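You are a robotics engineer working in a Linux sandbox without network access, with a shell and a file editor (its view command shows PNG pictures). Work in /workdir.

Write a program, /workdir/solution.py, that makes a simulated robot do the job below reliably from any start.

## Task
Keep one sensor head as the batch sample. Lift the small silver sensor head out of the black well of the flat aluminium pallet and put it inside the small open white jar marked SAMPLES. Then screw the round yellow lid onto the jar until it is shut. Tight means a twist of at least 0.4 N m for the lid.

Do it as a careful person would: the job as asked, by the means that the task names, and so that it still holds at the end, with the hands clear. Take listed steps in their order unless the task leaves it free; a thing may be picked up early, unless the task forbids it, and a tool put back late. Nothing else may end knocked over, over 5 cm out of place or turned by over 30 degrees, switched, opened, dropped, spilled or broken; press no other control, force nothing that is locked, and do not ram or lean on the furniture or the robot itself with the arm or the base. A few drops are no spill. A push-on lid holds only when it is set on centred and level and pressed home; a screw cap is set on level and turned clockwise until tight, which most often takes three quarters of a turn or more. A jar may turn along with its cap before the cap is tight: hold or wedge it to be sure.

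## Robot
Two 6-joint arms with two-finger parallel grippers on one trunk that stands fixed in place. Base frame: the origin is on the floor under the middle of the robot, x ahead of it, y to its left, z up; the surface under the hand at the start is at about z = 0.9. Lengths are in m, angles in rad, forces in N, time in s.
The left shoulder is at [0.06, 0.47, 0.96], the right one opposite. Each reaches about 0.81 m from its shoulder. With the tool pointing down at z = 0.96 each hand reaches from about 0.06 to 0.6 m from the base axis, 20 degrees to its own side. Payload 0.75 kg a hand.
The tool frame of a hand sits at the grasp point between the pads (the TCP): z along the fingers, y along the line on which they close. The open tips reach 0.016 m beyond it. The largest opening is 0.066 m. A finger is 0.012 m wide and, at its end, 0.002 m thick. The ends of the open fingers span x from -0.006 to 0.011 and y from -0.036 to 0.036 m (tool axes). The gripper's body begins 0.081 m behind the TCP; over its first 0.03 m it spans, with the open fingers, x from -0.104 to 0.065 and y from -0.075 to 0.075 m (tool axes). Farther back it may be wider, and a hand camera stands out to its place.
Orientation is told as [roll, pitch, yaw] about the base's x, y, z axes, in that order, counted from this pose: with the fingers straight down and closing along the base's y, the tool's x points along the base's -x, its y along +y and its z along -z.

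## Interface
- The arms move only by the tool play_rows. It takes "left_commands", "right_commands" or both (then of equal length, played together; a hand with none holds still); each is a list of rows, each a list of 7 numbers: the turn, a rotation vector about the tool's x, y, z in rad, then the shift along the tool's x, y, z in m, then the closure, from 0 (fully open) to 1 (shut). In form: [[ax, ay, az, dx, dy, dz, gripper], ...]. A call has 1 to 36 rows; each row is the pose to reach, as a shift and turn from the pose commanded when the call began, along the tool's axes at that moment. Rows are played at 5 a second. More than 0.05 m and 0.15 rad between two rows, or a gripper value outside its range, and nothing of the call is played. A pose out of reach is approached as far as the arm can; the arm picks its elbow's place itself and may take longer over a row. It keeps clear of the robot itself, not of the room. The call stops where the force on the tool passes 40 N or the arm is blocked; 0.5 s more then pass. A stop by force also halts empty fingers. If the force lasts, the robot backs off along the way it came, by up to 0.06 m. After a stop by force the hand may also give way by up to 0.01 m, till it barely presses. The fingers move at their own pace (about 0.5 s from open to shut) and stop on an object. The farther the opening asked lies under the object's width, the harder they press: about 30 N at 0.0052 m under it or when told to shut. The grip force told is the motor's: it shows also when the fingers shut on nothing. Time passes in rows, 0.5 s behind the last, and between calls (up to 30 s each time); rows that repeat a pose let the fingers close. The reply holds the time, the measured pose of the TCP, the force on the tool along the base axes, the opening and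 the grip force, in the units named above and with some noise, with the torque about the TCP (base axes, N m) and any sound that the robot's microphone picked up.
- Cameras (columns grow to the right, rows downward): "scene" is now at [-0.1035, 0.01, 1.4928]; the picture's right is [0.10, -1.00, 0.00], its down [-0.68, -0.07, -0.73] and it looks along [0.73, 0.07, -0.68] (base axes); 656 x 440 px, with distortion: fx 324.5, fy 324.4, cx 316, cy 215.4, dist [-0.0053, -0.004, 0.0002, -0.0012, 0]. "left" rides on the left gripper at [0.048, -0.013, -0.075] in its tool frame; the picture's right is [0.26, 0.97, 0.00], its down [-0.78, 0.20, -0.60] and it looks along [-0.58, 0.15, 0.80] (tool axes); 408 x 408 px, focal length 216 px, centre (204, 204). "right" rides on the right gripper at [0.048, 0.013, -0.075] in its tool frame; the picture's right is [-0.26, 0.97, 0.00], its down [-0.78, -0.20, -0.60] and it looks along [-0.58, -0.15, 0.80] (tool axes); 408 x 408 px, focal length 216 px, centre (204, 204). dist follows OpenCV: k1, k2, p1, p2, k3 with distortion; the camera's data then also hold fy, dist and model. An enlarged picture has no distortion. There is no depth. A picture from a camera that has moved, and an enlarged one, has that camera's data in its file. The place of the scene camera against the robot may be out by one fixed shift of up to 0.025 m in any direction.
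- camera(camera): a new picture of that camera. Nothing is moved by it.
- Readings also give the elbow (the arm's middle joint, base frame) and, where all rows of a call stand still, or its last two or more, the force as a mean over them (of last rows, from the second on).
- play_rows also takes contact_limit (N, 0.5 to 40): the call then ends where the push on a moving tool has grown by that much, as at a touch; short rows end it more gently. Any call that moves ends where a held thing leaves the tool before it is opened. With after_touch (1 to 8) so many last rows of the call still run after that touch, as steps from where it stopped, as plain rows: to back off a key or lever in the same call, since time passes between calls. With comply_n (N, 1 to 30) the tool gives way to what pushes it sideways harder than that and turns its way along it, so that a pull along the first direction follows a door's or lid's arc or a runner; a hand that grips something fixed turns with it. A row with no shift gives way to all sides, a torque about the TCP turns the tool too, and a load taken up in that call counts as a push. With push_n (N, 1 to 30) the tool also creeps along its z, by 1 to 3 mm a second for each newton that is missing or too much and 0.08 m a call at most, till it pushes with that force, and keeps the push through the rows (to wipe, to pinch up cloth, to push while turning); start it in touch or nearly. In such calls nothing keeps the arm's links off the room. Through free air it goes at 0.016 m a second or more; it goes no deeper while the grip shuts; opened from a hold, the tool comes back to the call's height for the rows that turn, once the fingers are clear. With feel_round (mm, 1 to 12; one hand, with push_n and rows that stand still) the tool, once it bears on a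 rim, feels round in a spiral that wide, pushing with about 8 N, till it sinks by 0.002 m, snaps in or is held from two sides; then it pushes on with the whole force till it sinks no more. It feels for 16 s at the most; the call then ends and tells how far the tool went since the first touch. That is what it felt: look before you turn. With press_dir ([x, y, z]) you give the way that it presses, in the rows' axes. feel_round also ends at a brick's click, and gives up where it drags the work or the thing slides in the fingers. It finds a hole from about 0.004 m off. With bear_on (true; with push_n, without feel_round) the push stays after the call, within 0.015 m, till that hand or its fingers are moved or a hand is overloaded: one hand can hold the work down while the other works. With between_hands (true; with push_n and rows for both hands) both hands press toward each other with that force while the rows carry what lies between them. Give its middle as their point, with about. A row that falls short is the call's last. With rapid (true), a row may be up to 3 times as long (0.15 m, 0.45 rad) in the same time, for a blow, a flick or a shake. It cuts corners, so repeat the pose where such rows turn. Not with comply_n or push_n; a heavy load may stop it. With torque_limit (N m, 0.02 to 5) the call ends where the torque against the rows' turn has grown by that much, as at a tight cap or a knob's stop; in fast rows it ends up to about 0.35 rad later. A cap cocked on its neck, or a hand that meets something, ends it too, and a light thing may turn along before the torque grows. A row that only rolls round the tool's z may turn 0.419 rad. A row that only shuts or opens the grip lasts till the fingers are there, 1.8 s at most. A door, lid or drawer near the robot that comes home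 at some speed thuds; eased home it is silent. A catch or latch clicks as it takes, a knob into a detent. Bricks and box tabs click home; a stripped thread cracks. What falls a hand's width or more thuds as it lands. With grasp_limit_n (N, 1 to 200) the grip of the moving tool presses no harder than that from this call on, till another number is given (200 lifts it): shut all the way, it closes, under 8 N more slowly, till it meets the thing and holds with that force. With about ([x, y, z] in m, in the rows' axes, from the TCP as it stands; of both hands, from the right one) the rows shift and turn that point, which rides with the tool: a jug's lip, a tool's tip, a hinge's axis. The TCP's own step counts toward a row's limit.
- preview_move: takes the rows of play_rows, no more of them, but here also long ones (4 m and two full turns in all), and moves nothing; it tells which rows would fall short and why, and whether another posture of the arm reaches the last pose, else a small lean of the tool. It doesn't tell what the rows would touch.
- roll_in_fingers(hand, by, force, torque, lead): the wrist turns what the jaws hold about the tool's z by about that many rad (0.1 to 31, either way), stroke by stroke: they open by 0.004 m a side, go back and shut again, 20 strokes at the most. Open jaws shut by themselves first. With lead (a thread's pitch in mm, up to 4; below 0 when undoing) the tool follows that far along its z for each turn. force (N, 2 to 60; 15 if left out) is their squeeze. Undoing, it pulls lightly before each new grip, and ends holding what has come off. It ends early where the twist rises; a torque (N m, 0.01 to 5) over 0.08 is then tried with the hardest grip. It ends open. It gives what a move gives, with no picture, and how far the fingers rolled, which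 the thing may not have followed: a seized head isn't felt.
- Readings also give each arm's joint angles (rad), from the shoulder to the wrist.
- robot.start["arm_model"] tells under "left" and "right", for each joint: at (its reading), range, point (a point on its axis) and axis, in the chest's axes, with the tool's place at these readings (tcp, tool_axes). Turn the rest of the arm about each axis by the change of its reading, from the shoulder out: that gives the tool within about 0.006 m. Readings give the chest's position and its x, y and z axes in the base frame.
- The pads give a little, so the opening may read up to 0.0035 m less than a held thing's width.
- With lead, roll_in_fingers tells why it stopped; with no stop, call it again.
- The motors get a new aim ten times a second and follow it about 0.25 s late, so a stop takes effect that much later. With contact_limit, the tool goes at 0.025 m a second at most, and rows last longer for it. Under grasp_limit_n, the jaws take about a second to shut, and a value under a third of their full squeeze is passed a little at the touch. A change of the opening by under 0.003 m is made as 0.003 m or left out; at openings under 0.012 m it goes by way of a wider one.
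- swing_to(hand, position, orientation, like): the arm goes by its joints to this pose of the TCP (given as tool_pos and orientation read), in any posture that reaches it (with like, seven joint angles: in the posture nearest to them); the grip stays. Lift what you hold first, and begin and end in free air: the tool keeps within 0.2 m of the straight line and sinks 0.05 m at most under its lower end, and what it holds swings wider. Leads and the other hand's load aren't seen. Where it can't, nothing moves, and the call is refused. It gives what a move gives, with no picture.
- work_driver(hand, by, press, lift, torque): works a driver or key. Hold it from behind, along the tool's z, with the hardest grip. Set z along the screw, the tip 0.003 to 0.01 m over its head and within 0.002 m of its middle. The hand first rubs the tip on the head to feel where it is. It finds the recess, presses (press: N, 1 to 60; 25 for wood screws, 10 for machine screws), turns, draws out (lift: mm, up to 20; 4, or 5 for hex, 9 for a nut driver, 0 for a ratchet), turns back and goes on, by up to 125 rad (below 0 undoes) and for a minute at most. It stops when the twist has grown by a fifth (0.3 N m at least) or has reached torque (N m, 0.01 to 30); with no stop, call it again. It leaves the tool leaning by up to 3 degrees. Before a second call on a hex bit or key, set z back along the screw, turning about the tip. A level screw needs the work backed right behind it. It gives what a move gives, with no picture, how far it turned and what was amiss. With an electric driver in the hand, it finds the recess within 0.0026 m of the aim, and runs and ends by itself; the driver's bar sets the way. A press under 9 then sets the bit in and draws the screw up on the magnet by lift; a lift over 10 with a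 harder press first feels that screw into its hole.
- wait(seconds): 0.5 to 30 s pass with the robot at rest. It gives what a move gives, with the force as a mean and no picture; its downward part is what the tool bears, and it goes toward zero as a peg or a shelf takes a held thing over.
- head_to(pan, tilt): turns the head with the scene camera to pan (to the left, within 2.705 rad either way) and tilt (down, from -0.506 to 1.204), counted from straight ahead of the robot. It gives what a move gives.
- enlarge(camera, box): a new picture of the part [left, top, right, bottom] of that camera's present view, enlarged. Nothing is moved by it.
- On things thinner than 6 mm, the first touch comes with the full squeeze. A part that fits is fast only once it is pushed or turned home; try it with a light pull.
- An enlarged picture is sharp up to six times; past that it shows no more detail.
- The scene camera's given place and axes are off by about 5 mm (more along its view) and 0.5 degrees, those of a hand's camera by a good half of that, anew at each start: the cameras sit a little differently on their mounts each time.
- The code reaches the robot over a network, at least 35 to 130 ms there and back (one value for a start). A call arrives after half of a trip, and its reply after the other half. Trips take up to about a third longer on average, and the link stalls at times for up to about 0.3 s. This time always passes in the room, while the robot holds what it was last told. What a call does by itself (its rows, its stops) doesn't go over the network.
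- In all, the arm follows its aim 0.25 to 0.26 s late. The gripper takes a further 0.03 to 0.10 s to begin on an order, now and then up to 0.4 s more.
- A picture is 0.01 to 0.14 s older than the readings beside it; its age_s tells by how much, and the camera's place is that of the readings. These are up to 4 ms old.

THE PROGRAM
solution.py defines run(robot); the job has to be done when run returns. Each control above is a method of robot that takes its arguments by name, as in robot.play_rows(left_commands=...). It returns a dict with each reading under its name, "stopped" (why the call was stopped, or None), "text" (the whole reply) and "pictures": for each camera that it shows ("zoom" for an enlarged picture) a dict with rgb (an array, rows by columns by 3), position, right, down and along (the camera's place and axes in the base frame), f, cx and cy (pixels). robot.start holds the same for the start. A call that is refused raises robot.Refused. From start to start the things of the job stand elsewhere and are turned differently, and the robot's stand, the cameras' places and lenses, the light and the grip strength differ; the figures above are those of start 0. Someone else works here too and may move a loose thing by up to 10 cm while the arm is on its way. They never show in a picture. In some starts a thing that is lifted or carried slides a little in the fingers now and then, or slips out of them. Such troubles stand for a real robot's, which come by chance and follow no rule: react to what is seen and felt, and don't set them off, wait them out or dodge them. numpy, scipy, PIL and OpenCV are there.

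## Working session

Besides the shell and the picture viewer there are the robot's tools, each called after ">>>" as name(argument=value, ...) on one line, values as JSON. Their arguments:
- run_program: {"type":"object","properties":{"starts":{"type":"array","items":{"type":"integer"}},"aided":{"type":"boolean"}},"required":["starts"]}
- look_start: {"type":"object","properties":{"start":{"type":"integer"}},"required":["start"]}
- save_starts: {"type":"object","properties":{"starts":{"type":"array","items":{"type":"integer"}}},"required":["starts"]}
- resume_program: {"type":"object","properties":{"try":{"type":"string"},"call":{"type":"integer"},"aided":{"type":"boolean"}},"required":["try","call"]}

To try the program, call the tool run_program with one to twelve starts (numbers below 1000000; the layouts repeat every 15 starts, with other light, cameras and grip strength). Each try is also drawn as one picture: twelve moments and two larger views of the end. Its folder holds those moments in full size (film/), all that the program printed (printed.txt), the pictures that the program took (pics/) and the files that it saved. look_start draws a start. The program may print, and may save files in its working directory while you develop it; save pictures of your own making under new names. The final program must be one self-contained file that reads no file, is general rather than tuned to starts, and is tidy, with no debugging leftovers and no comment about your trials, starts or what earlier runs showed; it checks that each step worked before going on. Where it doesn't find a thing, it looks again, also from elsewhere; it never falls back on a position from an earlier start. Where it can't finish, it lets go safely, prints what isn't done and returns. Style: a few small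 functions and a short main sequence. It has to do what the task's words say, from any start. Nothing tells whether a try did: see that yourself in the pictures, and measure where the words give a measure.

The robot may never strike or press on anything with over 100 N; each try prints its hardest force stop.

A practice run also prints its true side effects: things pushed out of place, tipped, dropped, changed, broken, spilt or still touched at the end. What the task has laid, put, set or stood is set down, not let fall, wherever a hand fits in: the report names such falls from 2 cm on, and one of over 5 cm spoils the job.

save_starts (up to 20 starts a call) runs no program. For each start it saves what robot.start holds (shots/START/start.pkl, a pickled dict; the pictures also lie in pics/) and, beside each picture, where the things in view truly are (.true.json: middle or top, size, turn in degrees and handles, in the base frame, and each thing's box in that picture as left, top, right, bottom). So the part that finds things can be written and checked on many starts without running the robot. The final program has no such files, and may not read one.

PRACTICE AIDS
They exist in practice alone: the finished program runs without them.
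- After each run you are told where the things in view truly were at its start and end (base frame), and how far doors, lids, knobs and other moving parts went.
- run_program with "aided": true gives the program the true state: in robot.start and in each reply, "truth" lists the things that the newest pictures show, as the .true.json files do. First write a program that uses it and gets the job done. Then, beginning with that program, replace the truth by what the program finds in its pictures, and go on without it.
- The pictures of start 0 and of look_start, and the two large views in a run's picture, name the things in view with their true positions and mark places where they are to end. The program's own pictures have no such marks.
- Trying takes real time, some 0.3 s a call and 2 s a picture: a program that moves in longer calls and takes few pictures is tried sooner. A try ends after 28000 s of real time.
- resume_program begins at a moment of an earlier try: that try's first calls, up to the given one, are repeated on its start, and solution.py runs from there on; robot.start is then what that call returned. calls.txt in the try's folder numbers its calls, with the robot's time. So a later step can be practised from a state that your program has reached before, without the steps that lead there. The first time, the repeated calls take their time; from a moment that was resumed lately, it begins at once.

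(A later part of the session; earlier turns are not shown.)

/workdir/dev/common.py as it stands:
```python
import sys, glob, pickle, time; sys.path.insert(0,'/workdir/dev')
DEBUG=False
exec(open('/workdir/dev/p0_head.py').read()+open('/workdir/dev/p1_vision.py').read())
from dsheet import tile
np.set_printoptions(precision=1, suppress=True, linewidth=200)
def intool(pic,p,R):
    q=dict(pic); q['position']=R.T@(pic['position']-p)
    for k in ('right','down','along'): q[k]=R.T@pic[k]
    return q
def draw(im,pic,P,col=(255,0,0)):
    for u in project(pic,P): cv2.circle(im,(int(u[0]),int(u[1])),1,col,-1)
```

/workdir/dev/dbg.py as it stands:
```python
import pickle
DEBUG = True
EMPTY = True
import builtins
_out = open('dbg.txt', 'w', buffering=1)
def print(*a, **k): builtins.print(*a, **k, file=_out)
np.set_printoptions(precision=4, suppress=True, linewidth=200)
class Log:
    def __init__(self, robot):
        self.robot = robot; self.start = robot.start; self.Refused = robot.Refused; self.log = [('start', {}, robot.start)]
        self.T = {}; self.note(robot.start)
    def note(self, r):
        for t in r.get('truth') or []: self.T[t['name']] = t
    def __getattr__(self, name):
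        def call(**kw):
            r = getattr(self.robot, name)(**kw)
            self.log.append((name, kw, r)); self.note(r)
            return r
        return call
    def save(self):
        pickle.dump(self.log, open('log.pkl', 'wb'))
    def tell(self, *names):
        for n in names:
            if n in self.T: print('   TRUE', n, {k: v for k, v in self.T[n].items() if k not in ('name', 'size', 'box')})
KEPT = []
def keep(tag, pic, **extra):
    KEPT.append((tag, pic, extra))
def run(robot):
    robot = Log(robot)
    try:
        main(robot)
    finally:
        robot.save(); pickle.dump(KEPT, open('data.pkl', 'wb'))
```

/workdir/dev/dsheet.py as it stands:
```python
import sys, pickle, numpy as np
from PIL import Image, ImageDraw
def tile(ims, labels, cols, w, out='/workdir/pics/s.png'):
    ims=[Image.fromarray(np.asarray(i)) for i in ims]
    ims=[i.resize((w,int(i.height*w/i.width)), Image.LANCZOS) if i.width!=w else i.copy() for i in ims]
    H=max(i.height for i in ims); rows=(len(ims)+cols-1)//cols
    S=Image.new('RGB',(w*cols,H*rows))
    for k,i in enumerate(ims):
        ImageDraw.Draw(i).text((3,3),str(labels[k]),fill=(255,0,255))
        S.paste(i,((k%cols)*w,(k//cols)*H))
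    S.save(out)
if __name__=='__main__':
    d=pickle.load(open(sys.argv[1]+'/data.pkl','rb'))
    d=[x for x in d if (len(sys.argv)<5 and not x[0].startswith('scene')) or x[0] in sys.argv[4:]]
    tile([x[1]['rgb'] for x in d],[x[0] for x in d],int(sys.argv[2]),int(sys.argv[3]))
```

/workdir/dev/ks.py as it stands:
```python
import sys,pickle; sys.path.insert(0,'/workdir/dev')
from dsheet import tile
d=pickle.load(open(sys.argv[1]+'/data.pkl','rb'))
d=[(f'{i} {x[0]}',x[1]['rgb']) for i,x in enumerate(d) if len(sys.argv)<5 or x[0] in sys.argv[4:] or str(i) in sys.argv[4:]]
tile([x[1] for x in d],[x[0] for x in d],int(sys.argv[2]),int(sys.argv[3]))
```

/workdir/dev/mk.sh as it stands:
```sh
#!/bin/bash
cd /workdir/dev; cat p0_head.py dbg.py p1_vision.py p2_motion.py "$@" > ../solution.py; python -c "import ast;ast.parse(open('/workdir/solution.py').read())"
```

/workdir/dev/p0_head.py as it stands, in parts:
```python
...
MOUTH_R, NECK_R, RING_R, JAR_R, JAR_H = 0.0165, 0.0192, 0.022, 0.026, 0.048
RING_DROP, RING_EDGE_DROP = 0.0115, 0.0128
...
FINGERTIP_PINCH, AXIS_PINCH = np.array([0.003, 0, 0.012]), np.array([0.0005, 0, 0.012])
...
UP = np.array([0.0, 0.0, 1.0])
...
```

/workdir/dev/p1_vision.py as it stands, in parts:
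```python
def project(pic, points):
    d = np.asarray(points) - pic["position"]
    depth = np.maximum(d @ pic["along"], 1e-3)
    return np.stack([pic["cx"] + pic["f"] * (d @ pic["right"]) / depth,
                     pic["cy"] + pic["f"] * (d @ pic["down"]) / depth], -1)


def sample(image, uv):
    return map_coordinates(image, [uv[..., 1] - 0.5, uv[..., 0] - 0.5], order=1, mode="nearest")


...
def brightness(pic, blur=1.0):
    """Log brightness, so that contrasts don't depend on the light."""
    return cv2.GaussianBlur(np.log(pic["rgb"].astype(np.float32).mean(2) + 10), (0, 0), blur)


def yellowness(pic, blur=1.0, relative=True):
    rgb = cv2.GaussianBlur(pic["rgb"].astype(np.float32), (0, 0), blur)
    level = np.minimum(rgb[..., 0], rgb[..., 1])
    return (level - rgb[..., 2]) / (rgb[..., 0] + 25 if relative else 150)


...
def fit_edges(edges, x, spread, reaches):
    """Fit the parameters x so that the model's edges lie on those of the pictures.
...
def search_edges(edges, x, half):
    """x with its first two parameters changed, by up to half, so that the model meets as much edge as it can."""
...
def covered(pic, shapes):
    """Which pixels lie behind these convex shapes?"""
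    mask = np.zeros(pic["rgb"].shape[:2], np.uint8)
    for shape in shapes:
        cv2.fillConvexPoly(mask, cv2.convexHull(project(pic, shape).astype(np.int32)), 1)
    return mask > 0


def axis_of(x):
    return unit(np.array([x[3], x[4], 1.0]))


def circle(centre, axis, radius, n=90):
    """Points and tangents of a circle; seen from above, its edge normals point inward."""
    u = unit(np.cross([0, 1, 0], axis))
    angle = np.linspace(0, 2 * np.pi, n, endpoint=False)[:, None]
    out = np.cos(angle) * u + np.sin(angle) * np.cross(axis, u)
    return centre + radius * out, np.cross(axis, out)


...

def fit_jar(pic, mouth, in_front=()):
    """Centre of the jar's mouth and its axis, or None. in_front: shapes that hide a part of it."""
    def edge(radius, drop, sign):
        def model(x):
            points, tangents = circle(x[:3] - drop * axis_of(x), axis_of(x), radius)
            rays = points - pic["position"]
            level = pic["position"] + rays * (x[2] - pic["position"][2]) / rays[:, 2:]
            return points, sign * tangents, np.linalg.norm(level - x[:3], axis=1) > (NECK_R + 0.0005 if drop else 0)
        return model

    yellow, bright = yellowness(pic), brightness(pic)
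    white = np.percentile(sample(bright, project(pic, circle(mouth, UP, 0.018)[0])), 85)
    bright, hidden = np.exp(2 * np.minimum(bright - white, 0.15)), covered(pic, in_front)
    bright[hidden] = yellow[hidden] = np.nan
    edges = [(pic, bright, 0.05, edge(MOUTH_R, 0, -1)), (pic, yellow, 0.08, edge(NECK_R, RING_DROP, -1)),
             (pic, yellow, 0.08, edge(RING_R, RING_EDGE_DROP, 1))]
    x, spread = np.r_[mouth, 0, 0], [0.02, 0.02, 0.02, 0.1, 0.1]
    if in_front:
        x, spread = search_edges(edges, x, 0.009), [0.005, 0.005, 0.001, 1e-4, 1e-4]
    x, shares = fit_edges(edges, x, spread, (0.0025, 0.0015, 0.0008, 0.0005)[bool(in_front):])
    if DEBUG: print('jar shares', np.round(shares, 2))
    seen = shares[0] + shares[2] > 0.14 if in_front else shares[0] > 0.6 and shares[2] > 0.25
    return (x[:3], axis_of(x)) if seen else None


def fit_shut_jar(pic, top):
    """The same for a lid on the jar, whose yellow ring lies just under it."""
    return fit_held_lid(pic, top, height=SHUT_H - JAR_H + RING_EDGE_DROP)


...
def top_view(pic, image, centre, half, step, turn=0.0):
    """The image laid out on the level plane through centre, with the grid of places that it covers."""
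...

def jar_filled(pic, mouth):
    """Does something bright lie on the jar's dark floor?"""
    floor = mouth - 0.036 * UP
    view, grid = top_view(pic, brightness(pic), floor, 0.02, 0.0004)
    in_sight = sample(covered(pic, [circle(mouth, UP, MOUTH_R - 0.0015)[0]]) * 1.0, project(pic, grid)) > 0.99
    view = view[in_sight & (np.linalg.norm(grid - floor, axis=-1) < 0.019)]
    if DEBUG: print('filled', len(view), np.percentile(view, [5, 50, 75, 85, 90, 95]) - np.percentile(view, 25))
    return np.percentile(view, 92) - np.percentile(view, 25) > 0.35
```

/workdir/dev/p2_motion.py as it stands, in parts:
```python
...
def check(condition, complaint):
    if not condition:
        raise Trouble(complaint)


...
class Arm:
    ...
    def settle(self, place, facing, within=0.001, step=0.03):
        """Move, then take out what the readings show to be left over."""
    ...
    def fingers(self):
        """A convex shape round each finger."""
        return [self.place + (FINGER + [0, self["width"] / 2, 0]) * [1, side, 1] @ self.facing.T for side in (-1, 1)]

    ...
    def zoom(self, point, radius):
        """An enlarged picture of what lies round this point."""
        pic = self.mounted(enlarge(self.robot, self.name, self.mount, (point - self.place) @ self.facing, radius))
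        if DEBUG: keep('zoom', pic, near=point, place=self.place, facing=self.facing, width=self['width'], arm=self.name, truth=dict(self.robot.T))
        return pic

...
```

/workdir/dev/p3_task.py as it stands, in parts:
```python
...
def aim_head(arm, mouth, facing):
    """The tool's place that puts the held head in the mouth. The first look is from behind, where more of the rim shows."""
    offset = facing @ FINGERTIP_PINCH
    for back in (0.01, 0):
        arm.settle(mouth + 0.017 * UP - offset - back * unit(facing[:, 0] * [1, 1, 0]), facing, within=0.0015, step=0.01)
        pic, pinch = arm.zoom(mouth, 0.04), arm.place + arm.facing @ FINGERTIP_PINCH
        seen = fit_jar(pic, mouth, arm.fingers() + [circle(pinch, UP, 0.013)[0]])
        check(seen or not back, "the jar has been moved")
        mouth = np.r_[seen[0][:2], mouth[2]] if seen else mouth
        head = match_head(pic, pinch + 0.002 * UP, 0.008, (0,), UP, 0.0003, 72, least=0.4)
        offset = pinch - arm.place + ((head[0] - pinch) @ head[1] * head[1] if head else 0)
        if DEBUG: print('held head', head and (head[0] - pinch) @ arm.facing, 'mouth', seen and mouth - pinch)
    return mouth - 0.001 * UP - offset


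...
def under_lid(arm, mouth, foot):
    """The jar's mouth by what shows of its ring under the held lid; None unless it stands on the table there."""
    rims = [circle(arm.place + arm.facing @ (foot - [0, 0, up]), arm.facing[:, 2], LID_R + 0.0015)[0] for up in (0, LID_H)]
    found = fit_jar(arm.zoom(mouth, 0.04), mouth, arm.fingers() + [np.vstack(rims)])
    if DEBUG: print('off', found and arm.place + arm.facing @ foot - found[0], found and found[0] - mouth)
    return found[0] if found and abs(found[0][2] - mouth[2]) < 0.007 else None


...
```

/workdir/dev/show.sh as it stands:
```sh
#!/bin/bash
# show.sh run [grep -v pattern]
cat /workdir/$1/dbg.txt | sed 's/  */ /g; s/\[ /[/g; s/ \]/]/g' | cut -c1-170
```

```bash
cd /workdir; grep -l 'left the tool' runs/*/dbg.txt runs/*/printed.txt 2>/dev/null; grep -c 'slipped' runs/*/dbg.txt | grep -v ':0'; grep -c 'slid in' runs/*/dbg.txt | grep -v ':0'; ls runs/023_start17; ls runs | wc -l; dev/show.sh runs/023_start17 | grep -B14 -m1 '^STOP' | cut -c1-200; dev/show.sh runs/023_start17 | grep -v -E '^ (mv|nd)' | grep -A22 '== bag_head 229'
```

```text
runs/023_start17/dbg.txt
runs/019_start6/dbg.txt:1
calls.txt
data.pkl
dbg.txt
film
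film.png
log.pkl
pics
printed.txt
solution.py
56
 nd err [-0. 1.1 0.2] step [-0. -0. 8.] lead [2 -8 -12 1 -3 4] q5 0.85 Fz 1.1
 nd err [0.3 0.7 -0.6] step [-0. -7. 5.] lead [1 -8 -11 -2 1 3] q5 0.87 Fz 0.5
jar shares [0.34 0.01 0.07]
TROUBLE: the jar has been moved
 TRUE lid {'centre': [0.41, 0.2, 0.906], 'yaw': -90.0, 'tilt': 0, 'foot_top_z': [0.9, 0.912]}
 TRUE sample jar {'centre': [0.321, 0.135, 0.924], 'yaw': -147.0, 'tilt': 2, 'foot_top_z': [0.9, 0.949]}
 TRUE sensor head {'centre': [0.326, 0.128, 0.954], 'yaw': -89.0, 'tilt': 3, 'foot_top_z': [0.948, 0.959]}
== bag_head 218
 mv r t=181 to [0.3284 0.1124 0.9966] err [1.6 2. 1.2] rot [5. -2. -8.] lead [0 -51 -16 4 4 -3] el 0.99 Fz -9.0 w 0.0118
 mv r t=183 to [0.3237 0.0498 1.0216] err [-2.2 -1. -0.1] rot [-4. 2. 7.] lead [-2 -48 6 3 -1 3] el 1.13 Fz 3.1 w 0.0118
jar score 1.0
jar shares [1. 0.43 0.57]
sight right jar [0.3267 0.1315 0.9538] axis [-0.0069 0.0007 1.] rel [0.0052 0.0827 -0.0677]
overreach right jar -0.0158
STOP right t: 185.1
== bag_head 229
jar score 1.0
jar shares [1. 0.44 0.56]
sight right jar [0.3271 0.1313 0.9539] axis [-0.0006 0.0003 1.] rel [0.0074 0.0827 -0.0621]
overreach right jar -0.0157
jar shares [0.39 0. 0.16]
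jar score 0.8913016
jar shares [1. 0. 0.56]
sight right jar [0.3234 0.131 0.9548] axis [0.017 -0.0014 0.9999] rel [-0.0022 0.0092 -0.0455]
filled 5557 [-0.1574 0.2119 0.2871 0.3182 0.341 0.3764]
== shut_jar 238
jar score 1.0
jar shares [1. 0.43 0.59]
sight left jar [0.3171 0.1379 0.9378] axis [-0.001 -0.0822 0.9966] rel [0.0198 -0.0715 -0.0785]
overreach left jar -0.0164
lid score 0.9792176
sight left lid [0.4044 0.1985 0.9034] axis [0.0195 -0.0047 0.9998] rel [0.0352 -0.0687 -0.0737]
overreach left lid -0.1058
lid score 0.9951638
sight left lid [0.4159 0.208 0.9116] axis [-0.0067 -0.0031 1.] rel [-0.0184 -0.0116 -0.0893]
sight left lid [0.4162 0.2073 0.9112] axis [-0.0127 -0.0056 0.9999] rel [-0.0004 -0.0001 -0.0524]
sight left lid [0.4159 0.2069 0.9109] axis [-0.0048 -0.0031 1.] rel [-0.0002 -0.0008 -0.0253]
jar shares [0.03 0.01 0.01]
```

```bash
cd /workdir; python - <<'E'
import pickle
K=pickle.load(open('runs/023_start17/data.pkl','rb'))
print([ (i,k[0][0],k[2].get('arm','')[:1]) for i,k in enumerate(K)][95:125], len(K))
E
dev/show.sh runs/019_start6 | grep -B8 -A4 slipped | cut -c1-160; sed -n 222,240p runs/023_start17/calls.txt | cut -c1-150
```

```text
[(95, 'z', 'r'), (96, 'z', 'r'), (97, 'l', ''), (98, 'l', ''), (99, 's', ''), (100, 'l', ''), (101, 'z', 'r'), (102, 'l', ''), (103, 'l', ''), (104, 's', ''), (105, 'l', ''), (106, 'z', 'r'), (107, 'z', 'r'), (108, 'l', ''), (109, 'z', 'r'), (110, 'z', 'r'), (111, 'l', ''), (112, 'z', 'l'), (113, 'l', ''), (114, 'z', 'l'), (115, 'z', 'l'), (116, 'l', ''), (117, 'z', 'l'), (118, 'z', 'l'), (119, 'z', 'l'), (120, 'z', 'l'), (121, 'l', ''), (122, 'z', 'l'), (123, 'z', 'l'), (124, 'z', 'l')] 145
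222 183.1 s enlarge
223 185.1 s play_rows
224 185.2 s camera
225 185.2 s camera
226 185.3 s camera
227 186.9 s play_rows
228 188.3 s play_rows
229 189.1 s swing_to
230 190.3 s play_rows
231 190.3 s camera
232 190.7 s enlarge
233 193.2 s play_rows
234 194.3 s play_rows
235 194.4 s enlarge
236 194.6 s camera
237 194.9 s enlarge
238 195.1 s enlarge
239 200.1 s play_rows
240 204.9 s play_rows
```

View /workdir/runs/023_start17/film.png

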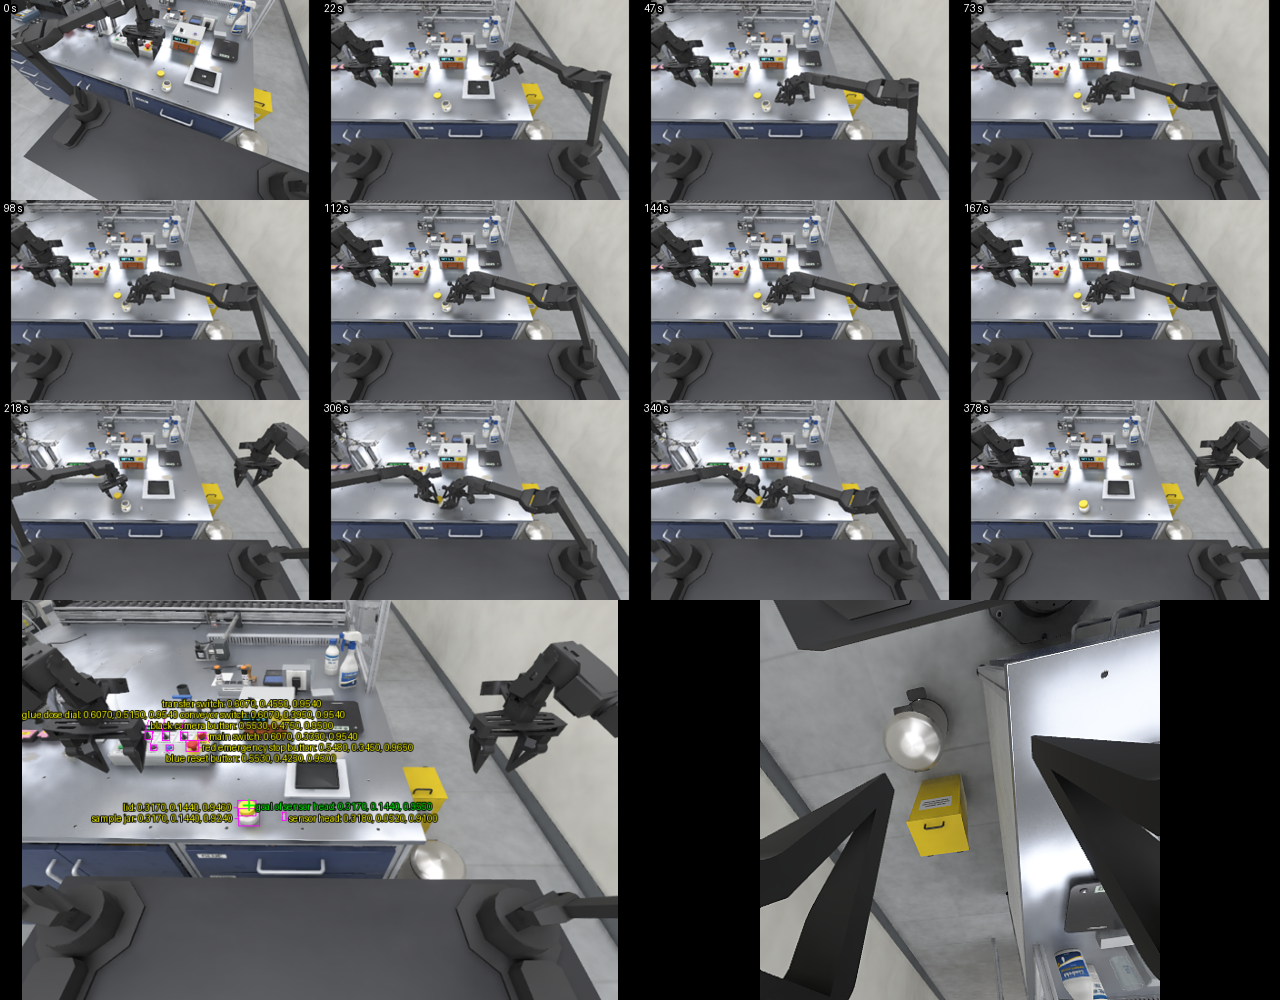

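```bash
cd /workdir; python dev/ks.py runs/023_start17 3 500 103 105 108 111 104 116; grep -n slipped runs/019_start6/dbg.txt
```

```text
(no output)
```

View /workdir/pics/s.png

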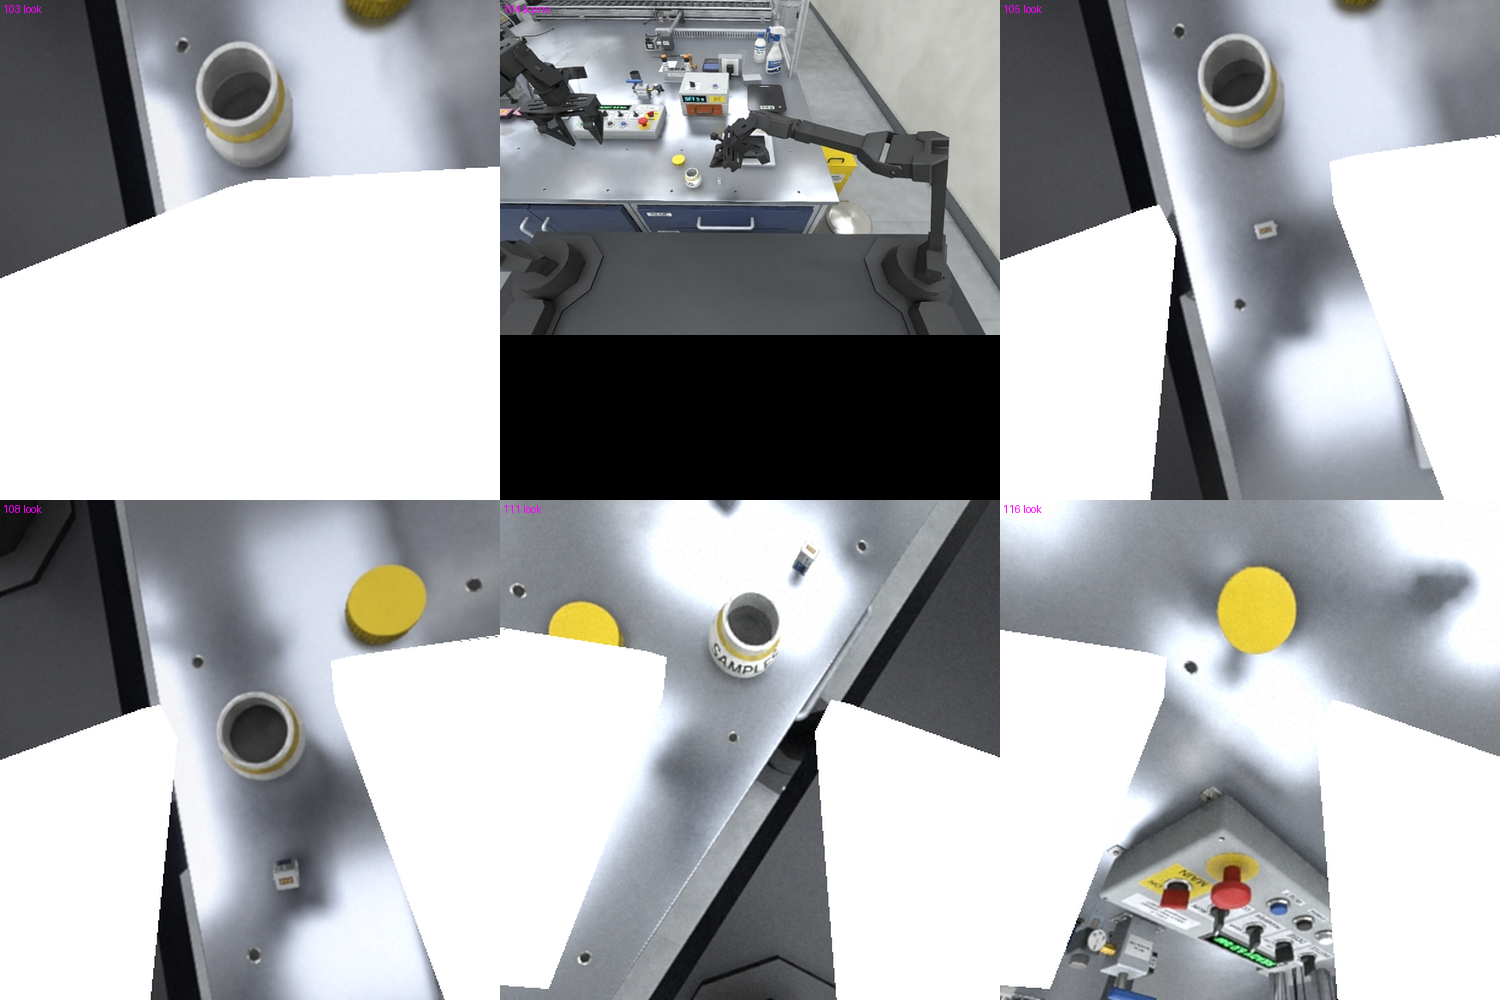

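```bash
cd /workdir; python - <<'E'
import re
s=open('dev/p1_vision.py').read()
a=s.index('def fit_jar('); b=s.index('def fit_shut_jar(')
s=s[:a]+'''def jar_edges(pic, mouth, in_front=()):
    """The edge of the jar's mouth and both edges of its yellow ring. in_front: shapes that hide a part of them."""
    def edge(radius, drop, sign):
        def model(x):
            points, tangents = circle(x[:3] - drop * axis_of(x), axis_of(x), radius)
            rays = points - pic["position"]
            level = pic["position"] + rays * (x[2] - pic["position"][2]) / rays[:, 2:]
            return points, sign * tangents, np.linalg.norm(level - x[:3], axis=1) > (NECK_R + 0.0005 if drop else 0)
        return model

    yellow, bright = yellowness(pic), brightness(pic)
    white = np.percentile(sample(bright, project(pic, circle(mouth, UP, 0.018)[0])), 85)
    bright, hidden = np.exp(2 * np.minimum(bright - white, 0.15)), covered(pic, in_front)
    bright[hidden] = yellow[hidden] = np.nan
    return [(pic, bright, 0.05, edge(MOUTH_R, 0, -1)), (pic, yellow, 0.08, edge(NECK_R, RING_DROP, -1)),
            (pic, yellow, 0.08, edge(RING_R, RING_EDGE_DROP, 1))]


def fit_jar(pic, mouth):
    """Centre of the jar's mouth and its axis, or None."""
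    x, shares = fit_edges(jar_edges(pic, mouth), [*mouth, 0, 0], [0.02, 0.02, 0.02, 0.1, 0.1], (0.0025, 0.0015, 0.0008, 0.0005))
    if DEBUG: print('jar shares', np.round(shares, 2))
    return (x[:3], axis_of(x)) if shares[0] > 0.6 and shares[2] > 0.25 else None


def fit_hidden_jar(edges, mouth):
    """Centre of the upright jar's mouth by what shows of these edges, or None."""
    x = search_edges(edges, np.r_[mouth, 0, 0], 0.008)
    x, shares = fit_edges(edges, x, [0.005, 0.005, 0.001, 1e-4, 1e-4], (0.0015, 0.0008, 0.0005))
    if DEBUG: print('hidden jar shares', np.round(shares, 2))
    return x[:3] if max(shares) > 0.14 else None


'''+s[b:]
open('dev/p1_vision.py','w').write(s)
s=open('dev/p3_task.py').read()
s=s.replace('''    found = fit_jar(arm.zoom(mouth, 0.04), mouth, arm.fingers() + [np.vstack(rims)])
    if DEBUG: print('off', found and arm.place + arm.facing @ foot - found[0], found and found[0] - mouth)
    return found[0] if found and abs(found[0][2] - mouth[2]) < 0.007 else None
''','''    seen = fit_hidden_jar(jar_edges(arm.zoom(mouth, 0.04), mouth, arm.fingers() + [np.vstack(rims)])[1:], mouth)
    if DEBUG and seen is not None: print('off', arm.place + arm.facing @ foot - seen, seen - mouth)
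    return seen if seen is not None and abs(seen[2] - mouth[2]) < 0.007 else None
''')
s=s.replace('''    for back in (0.01, 0):
        arm.settle(mouth + 0.017 * UP - offset - back''','''    for back, gap in (0.01, 0.022), (0, 0.019):
        arm.settle(mouth + gap * UP - offset - back''')
s=s.replace('''        seen = fit_jar(pic, mouth, arm.fingers() + [circle(pinch, UP, 0.013)[0]])
        check(seen or not back, "the jar has been moved")
        mouth = np.r_[seen[0][:2], mouth[2]] if seen else mouth
''','''        seen = fit_hidden_jar(jar_edges(pic, mouth, arm.fingers() + [circle(pinch, UP, 0.013)[0]]), mouth)
        check(seen is not None or not back, "the jar has been moved")
        mouth = mouth if seen is None else np.r_[seen[:2], mouth[2]]
''').replace("'mouth', seen and mouth - pinch)","'mouth', mouth - pinch)")
open('dev/p3_task.py','w').write(s)
E
cat > dev/an20.py <<'E'
import sys,pickle,re; sys.path.insert(0,'/workdir/dev')
from common import *
np.set_printoptions(precision=2)
ims=[];lab=[]
for run in sorted(sum([glob.glob('runs/%s_*'%a) for a in sys.argv[1:]],[])):
    d=pickle.load(open(run+'/data.pkl','rb'))
    for i,x in enumerate(d):
        if x[0]!='zoom' or x[2]['arm']!='right' or x[2]['width']<0.06: continue
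        pic,e=x[1],x[2]; mouth=e['near']; pinch=e['place']+e['facing']@FINGERTIP_PINCH
        if np.linalg.norm(pinch-mouth-0.04*UP)>0.015 or e['facing'][2,2]<-0.95: continue
        if pic['f']*0.02/np.linalg.norm(mouth-pic['position'])<0.4*pic['rgb'].shape[0]: continue
        floor = mouth - 0.036 * UP
        view, grid = top_view(pic, brightness(pic), floor, 0.02, 0.0004)
        ins = sample(covered(pic, [circle(mouth, UP, MOUTH_R - 0.0015)[0]]) * 1.0, project(pic, grid)) > 0.99
        ins &= sample(covered(pic, [circle(mouth-0.014*UP, UP, MOUTH_R - 0.002)[0]]) * 1.0, project(pic, grid)) > 0.99
        g=np.hypot(*np.gradient(cv2.GaussianBlur(view,(0,0),1)))
        T=e['truth']
        print(run[5:],i,ins.sum(),np.percentile(g[ins],[50,80,90,95,98]), np.percentile(view[ins],[92])-np.percentile(view[ins],25))
        im=np.dstack([np.clip((view-view[ins].min())*200,0,255)]*3).astype(np.uint8); im[~ins,1]=0
        ims.append(im); lab.append(run[9:])
tile(ims[:40],lab,10,150)
E
python dev/an20.py 019 020 021 022 023
```

```text
023_start17 10 5447 [0.01 0.02 0.02 0.03 0.04] [0.36]
023_start17 110 5435 [0.01 0.02 0.02 0.03 0.03] [0.36]
023_start19 12 5412 [0.01 0.01 0.02 0.02 0.03] [0.34]
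023_start19 25 5417 [0.02 0.11 0.18 0.23 0.32] [0.9]
023_start30 17 5439 [0.01 0.02 0.02 0.03 0.03] [0.38]
023_start30 37 5465 [0.02 0.12 0.21 0.27 0.34] [1.05]
023_start32 10 5331 [0.01 0.02 0.02 0.02 0.03] [0.41]
023_start33 17 5394 [0.01 0.01 0.02 0.02 0.02] [0.34]
023_start35 10 5409 [0.01 0.01 0.02 0.02 0.03] [0.39]
023_start35 30 5429 [0.02 0.12 0.19 0.24 0.32] [0.95]
```

View /workdir/pics/s.png

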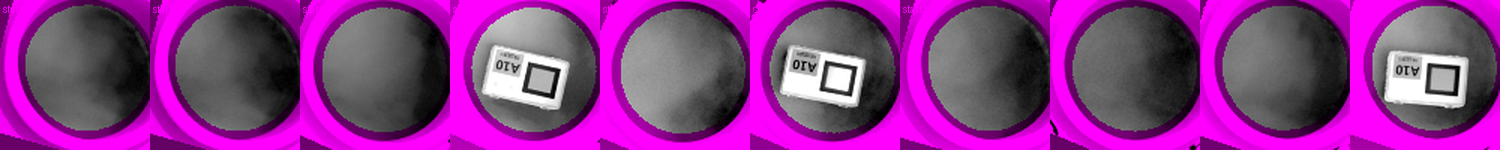

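```bash
cd /workdir; python - <<'E'
s=open('dev/p1_vision.py').read()
a=s.index('def jar_filled(')
s=s[:a]+'''def jar_filled(pic, mouth):
    """Do sharp edges show on the jar's plain floor?"""
    view, grid = top_view(pic, brightness(pic), mouth - 0.036 * UP, 0.025, 0.0004)
    neck = np.all([covered(pic, [circle(mouth - drop * UP, UP, MOUTH_R - 0.002)[0]]) for drop in (0, 0.014)], 0)
    slope = np.hypot(*np.gradient(cv2.GaussianBlur(view, (0, 0), 1)))[sample(neck * 1.0, project(pic, grid)) > 0.99]
    if DEBUG: print('filled', len(slope), np.percentile(slope, 97))
    return np.percentile(slope, 97) > 0.08


'''
open('dev/p1_vision.py','w').write(s)
E
sed -i 's/^EMPTY = True/EMPTY = False/' dev/dbg.py; dev/mk.sh p3_task.py
```

```text
(no output)
```

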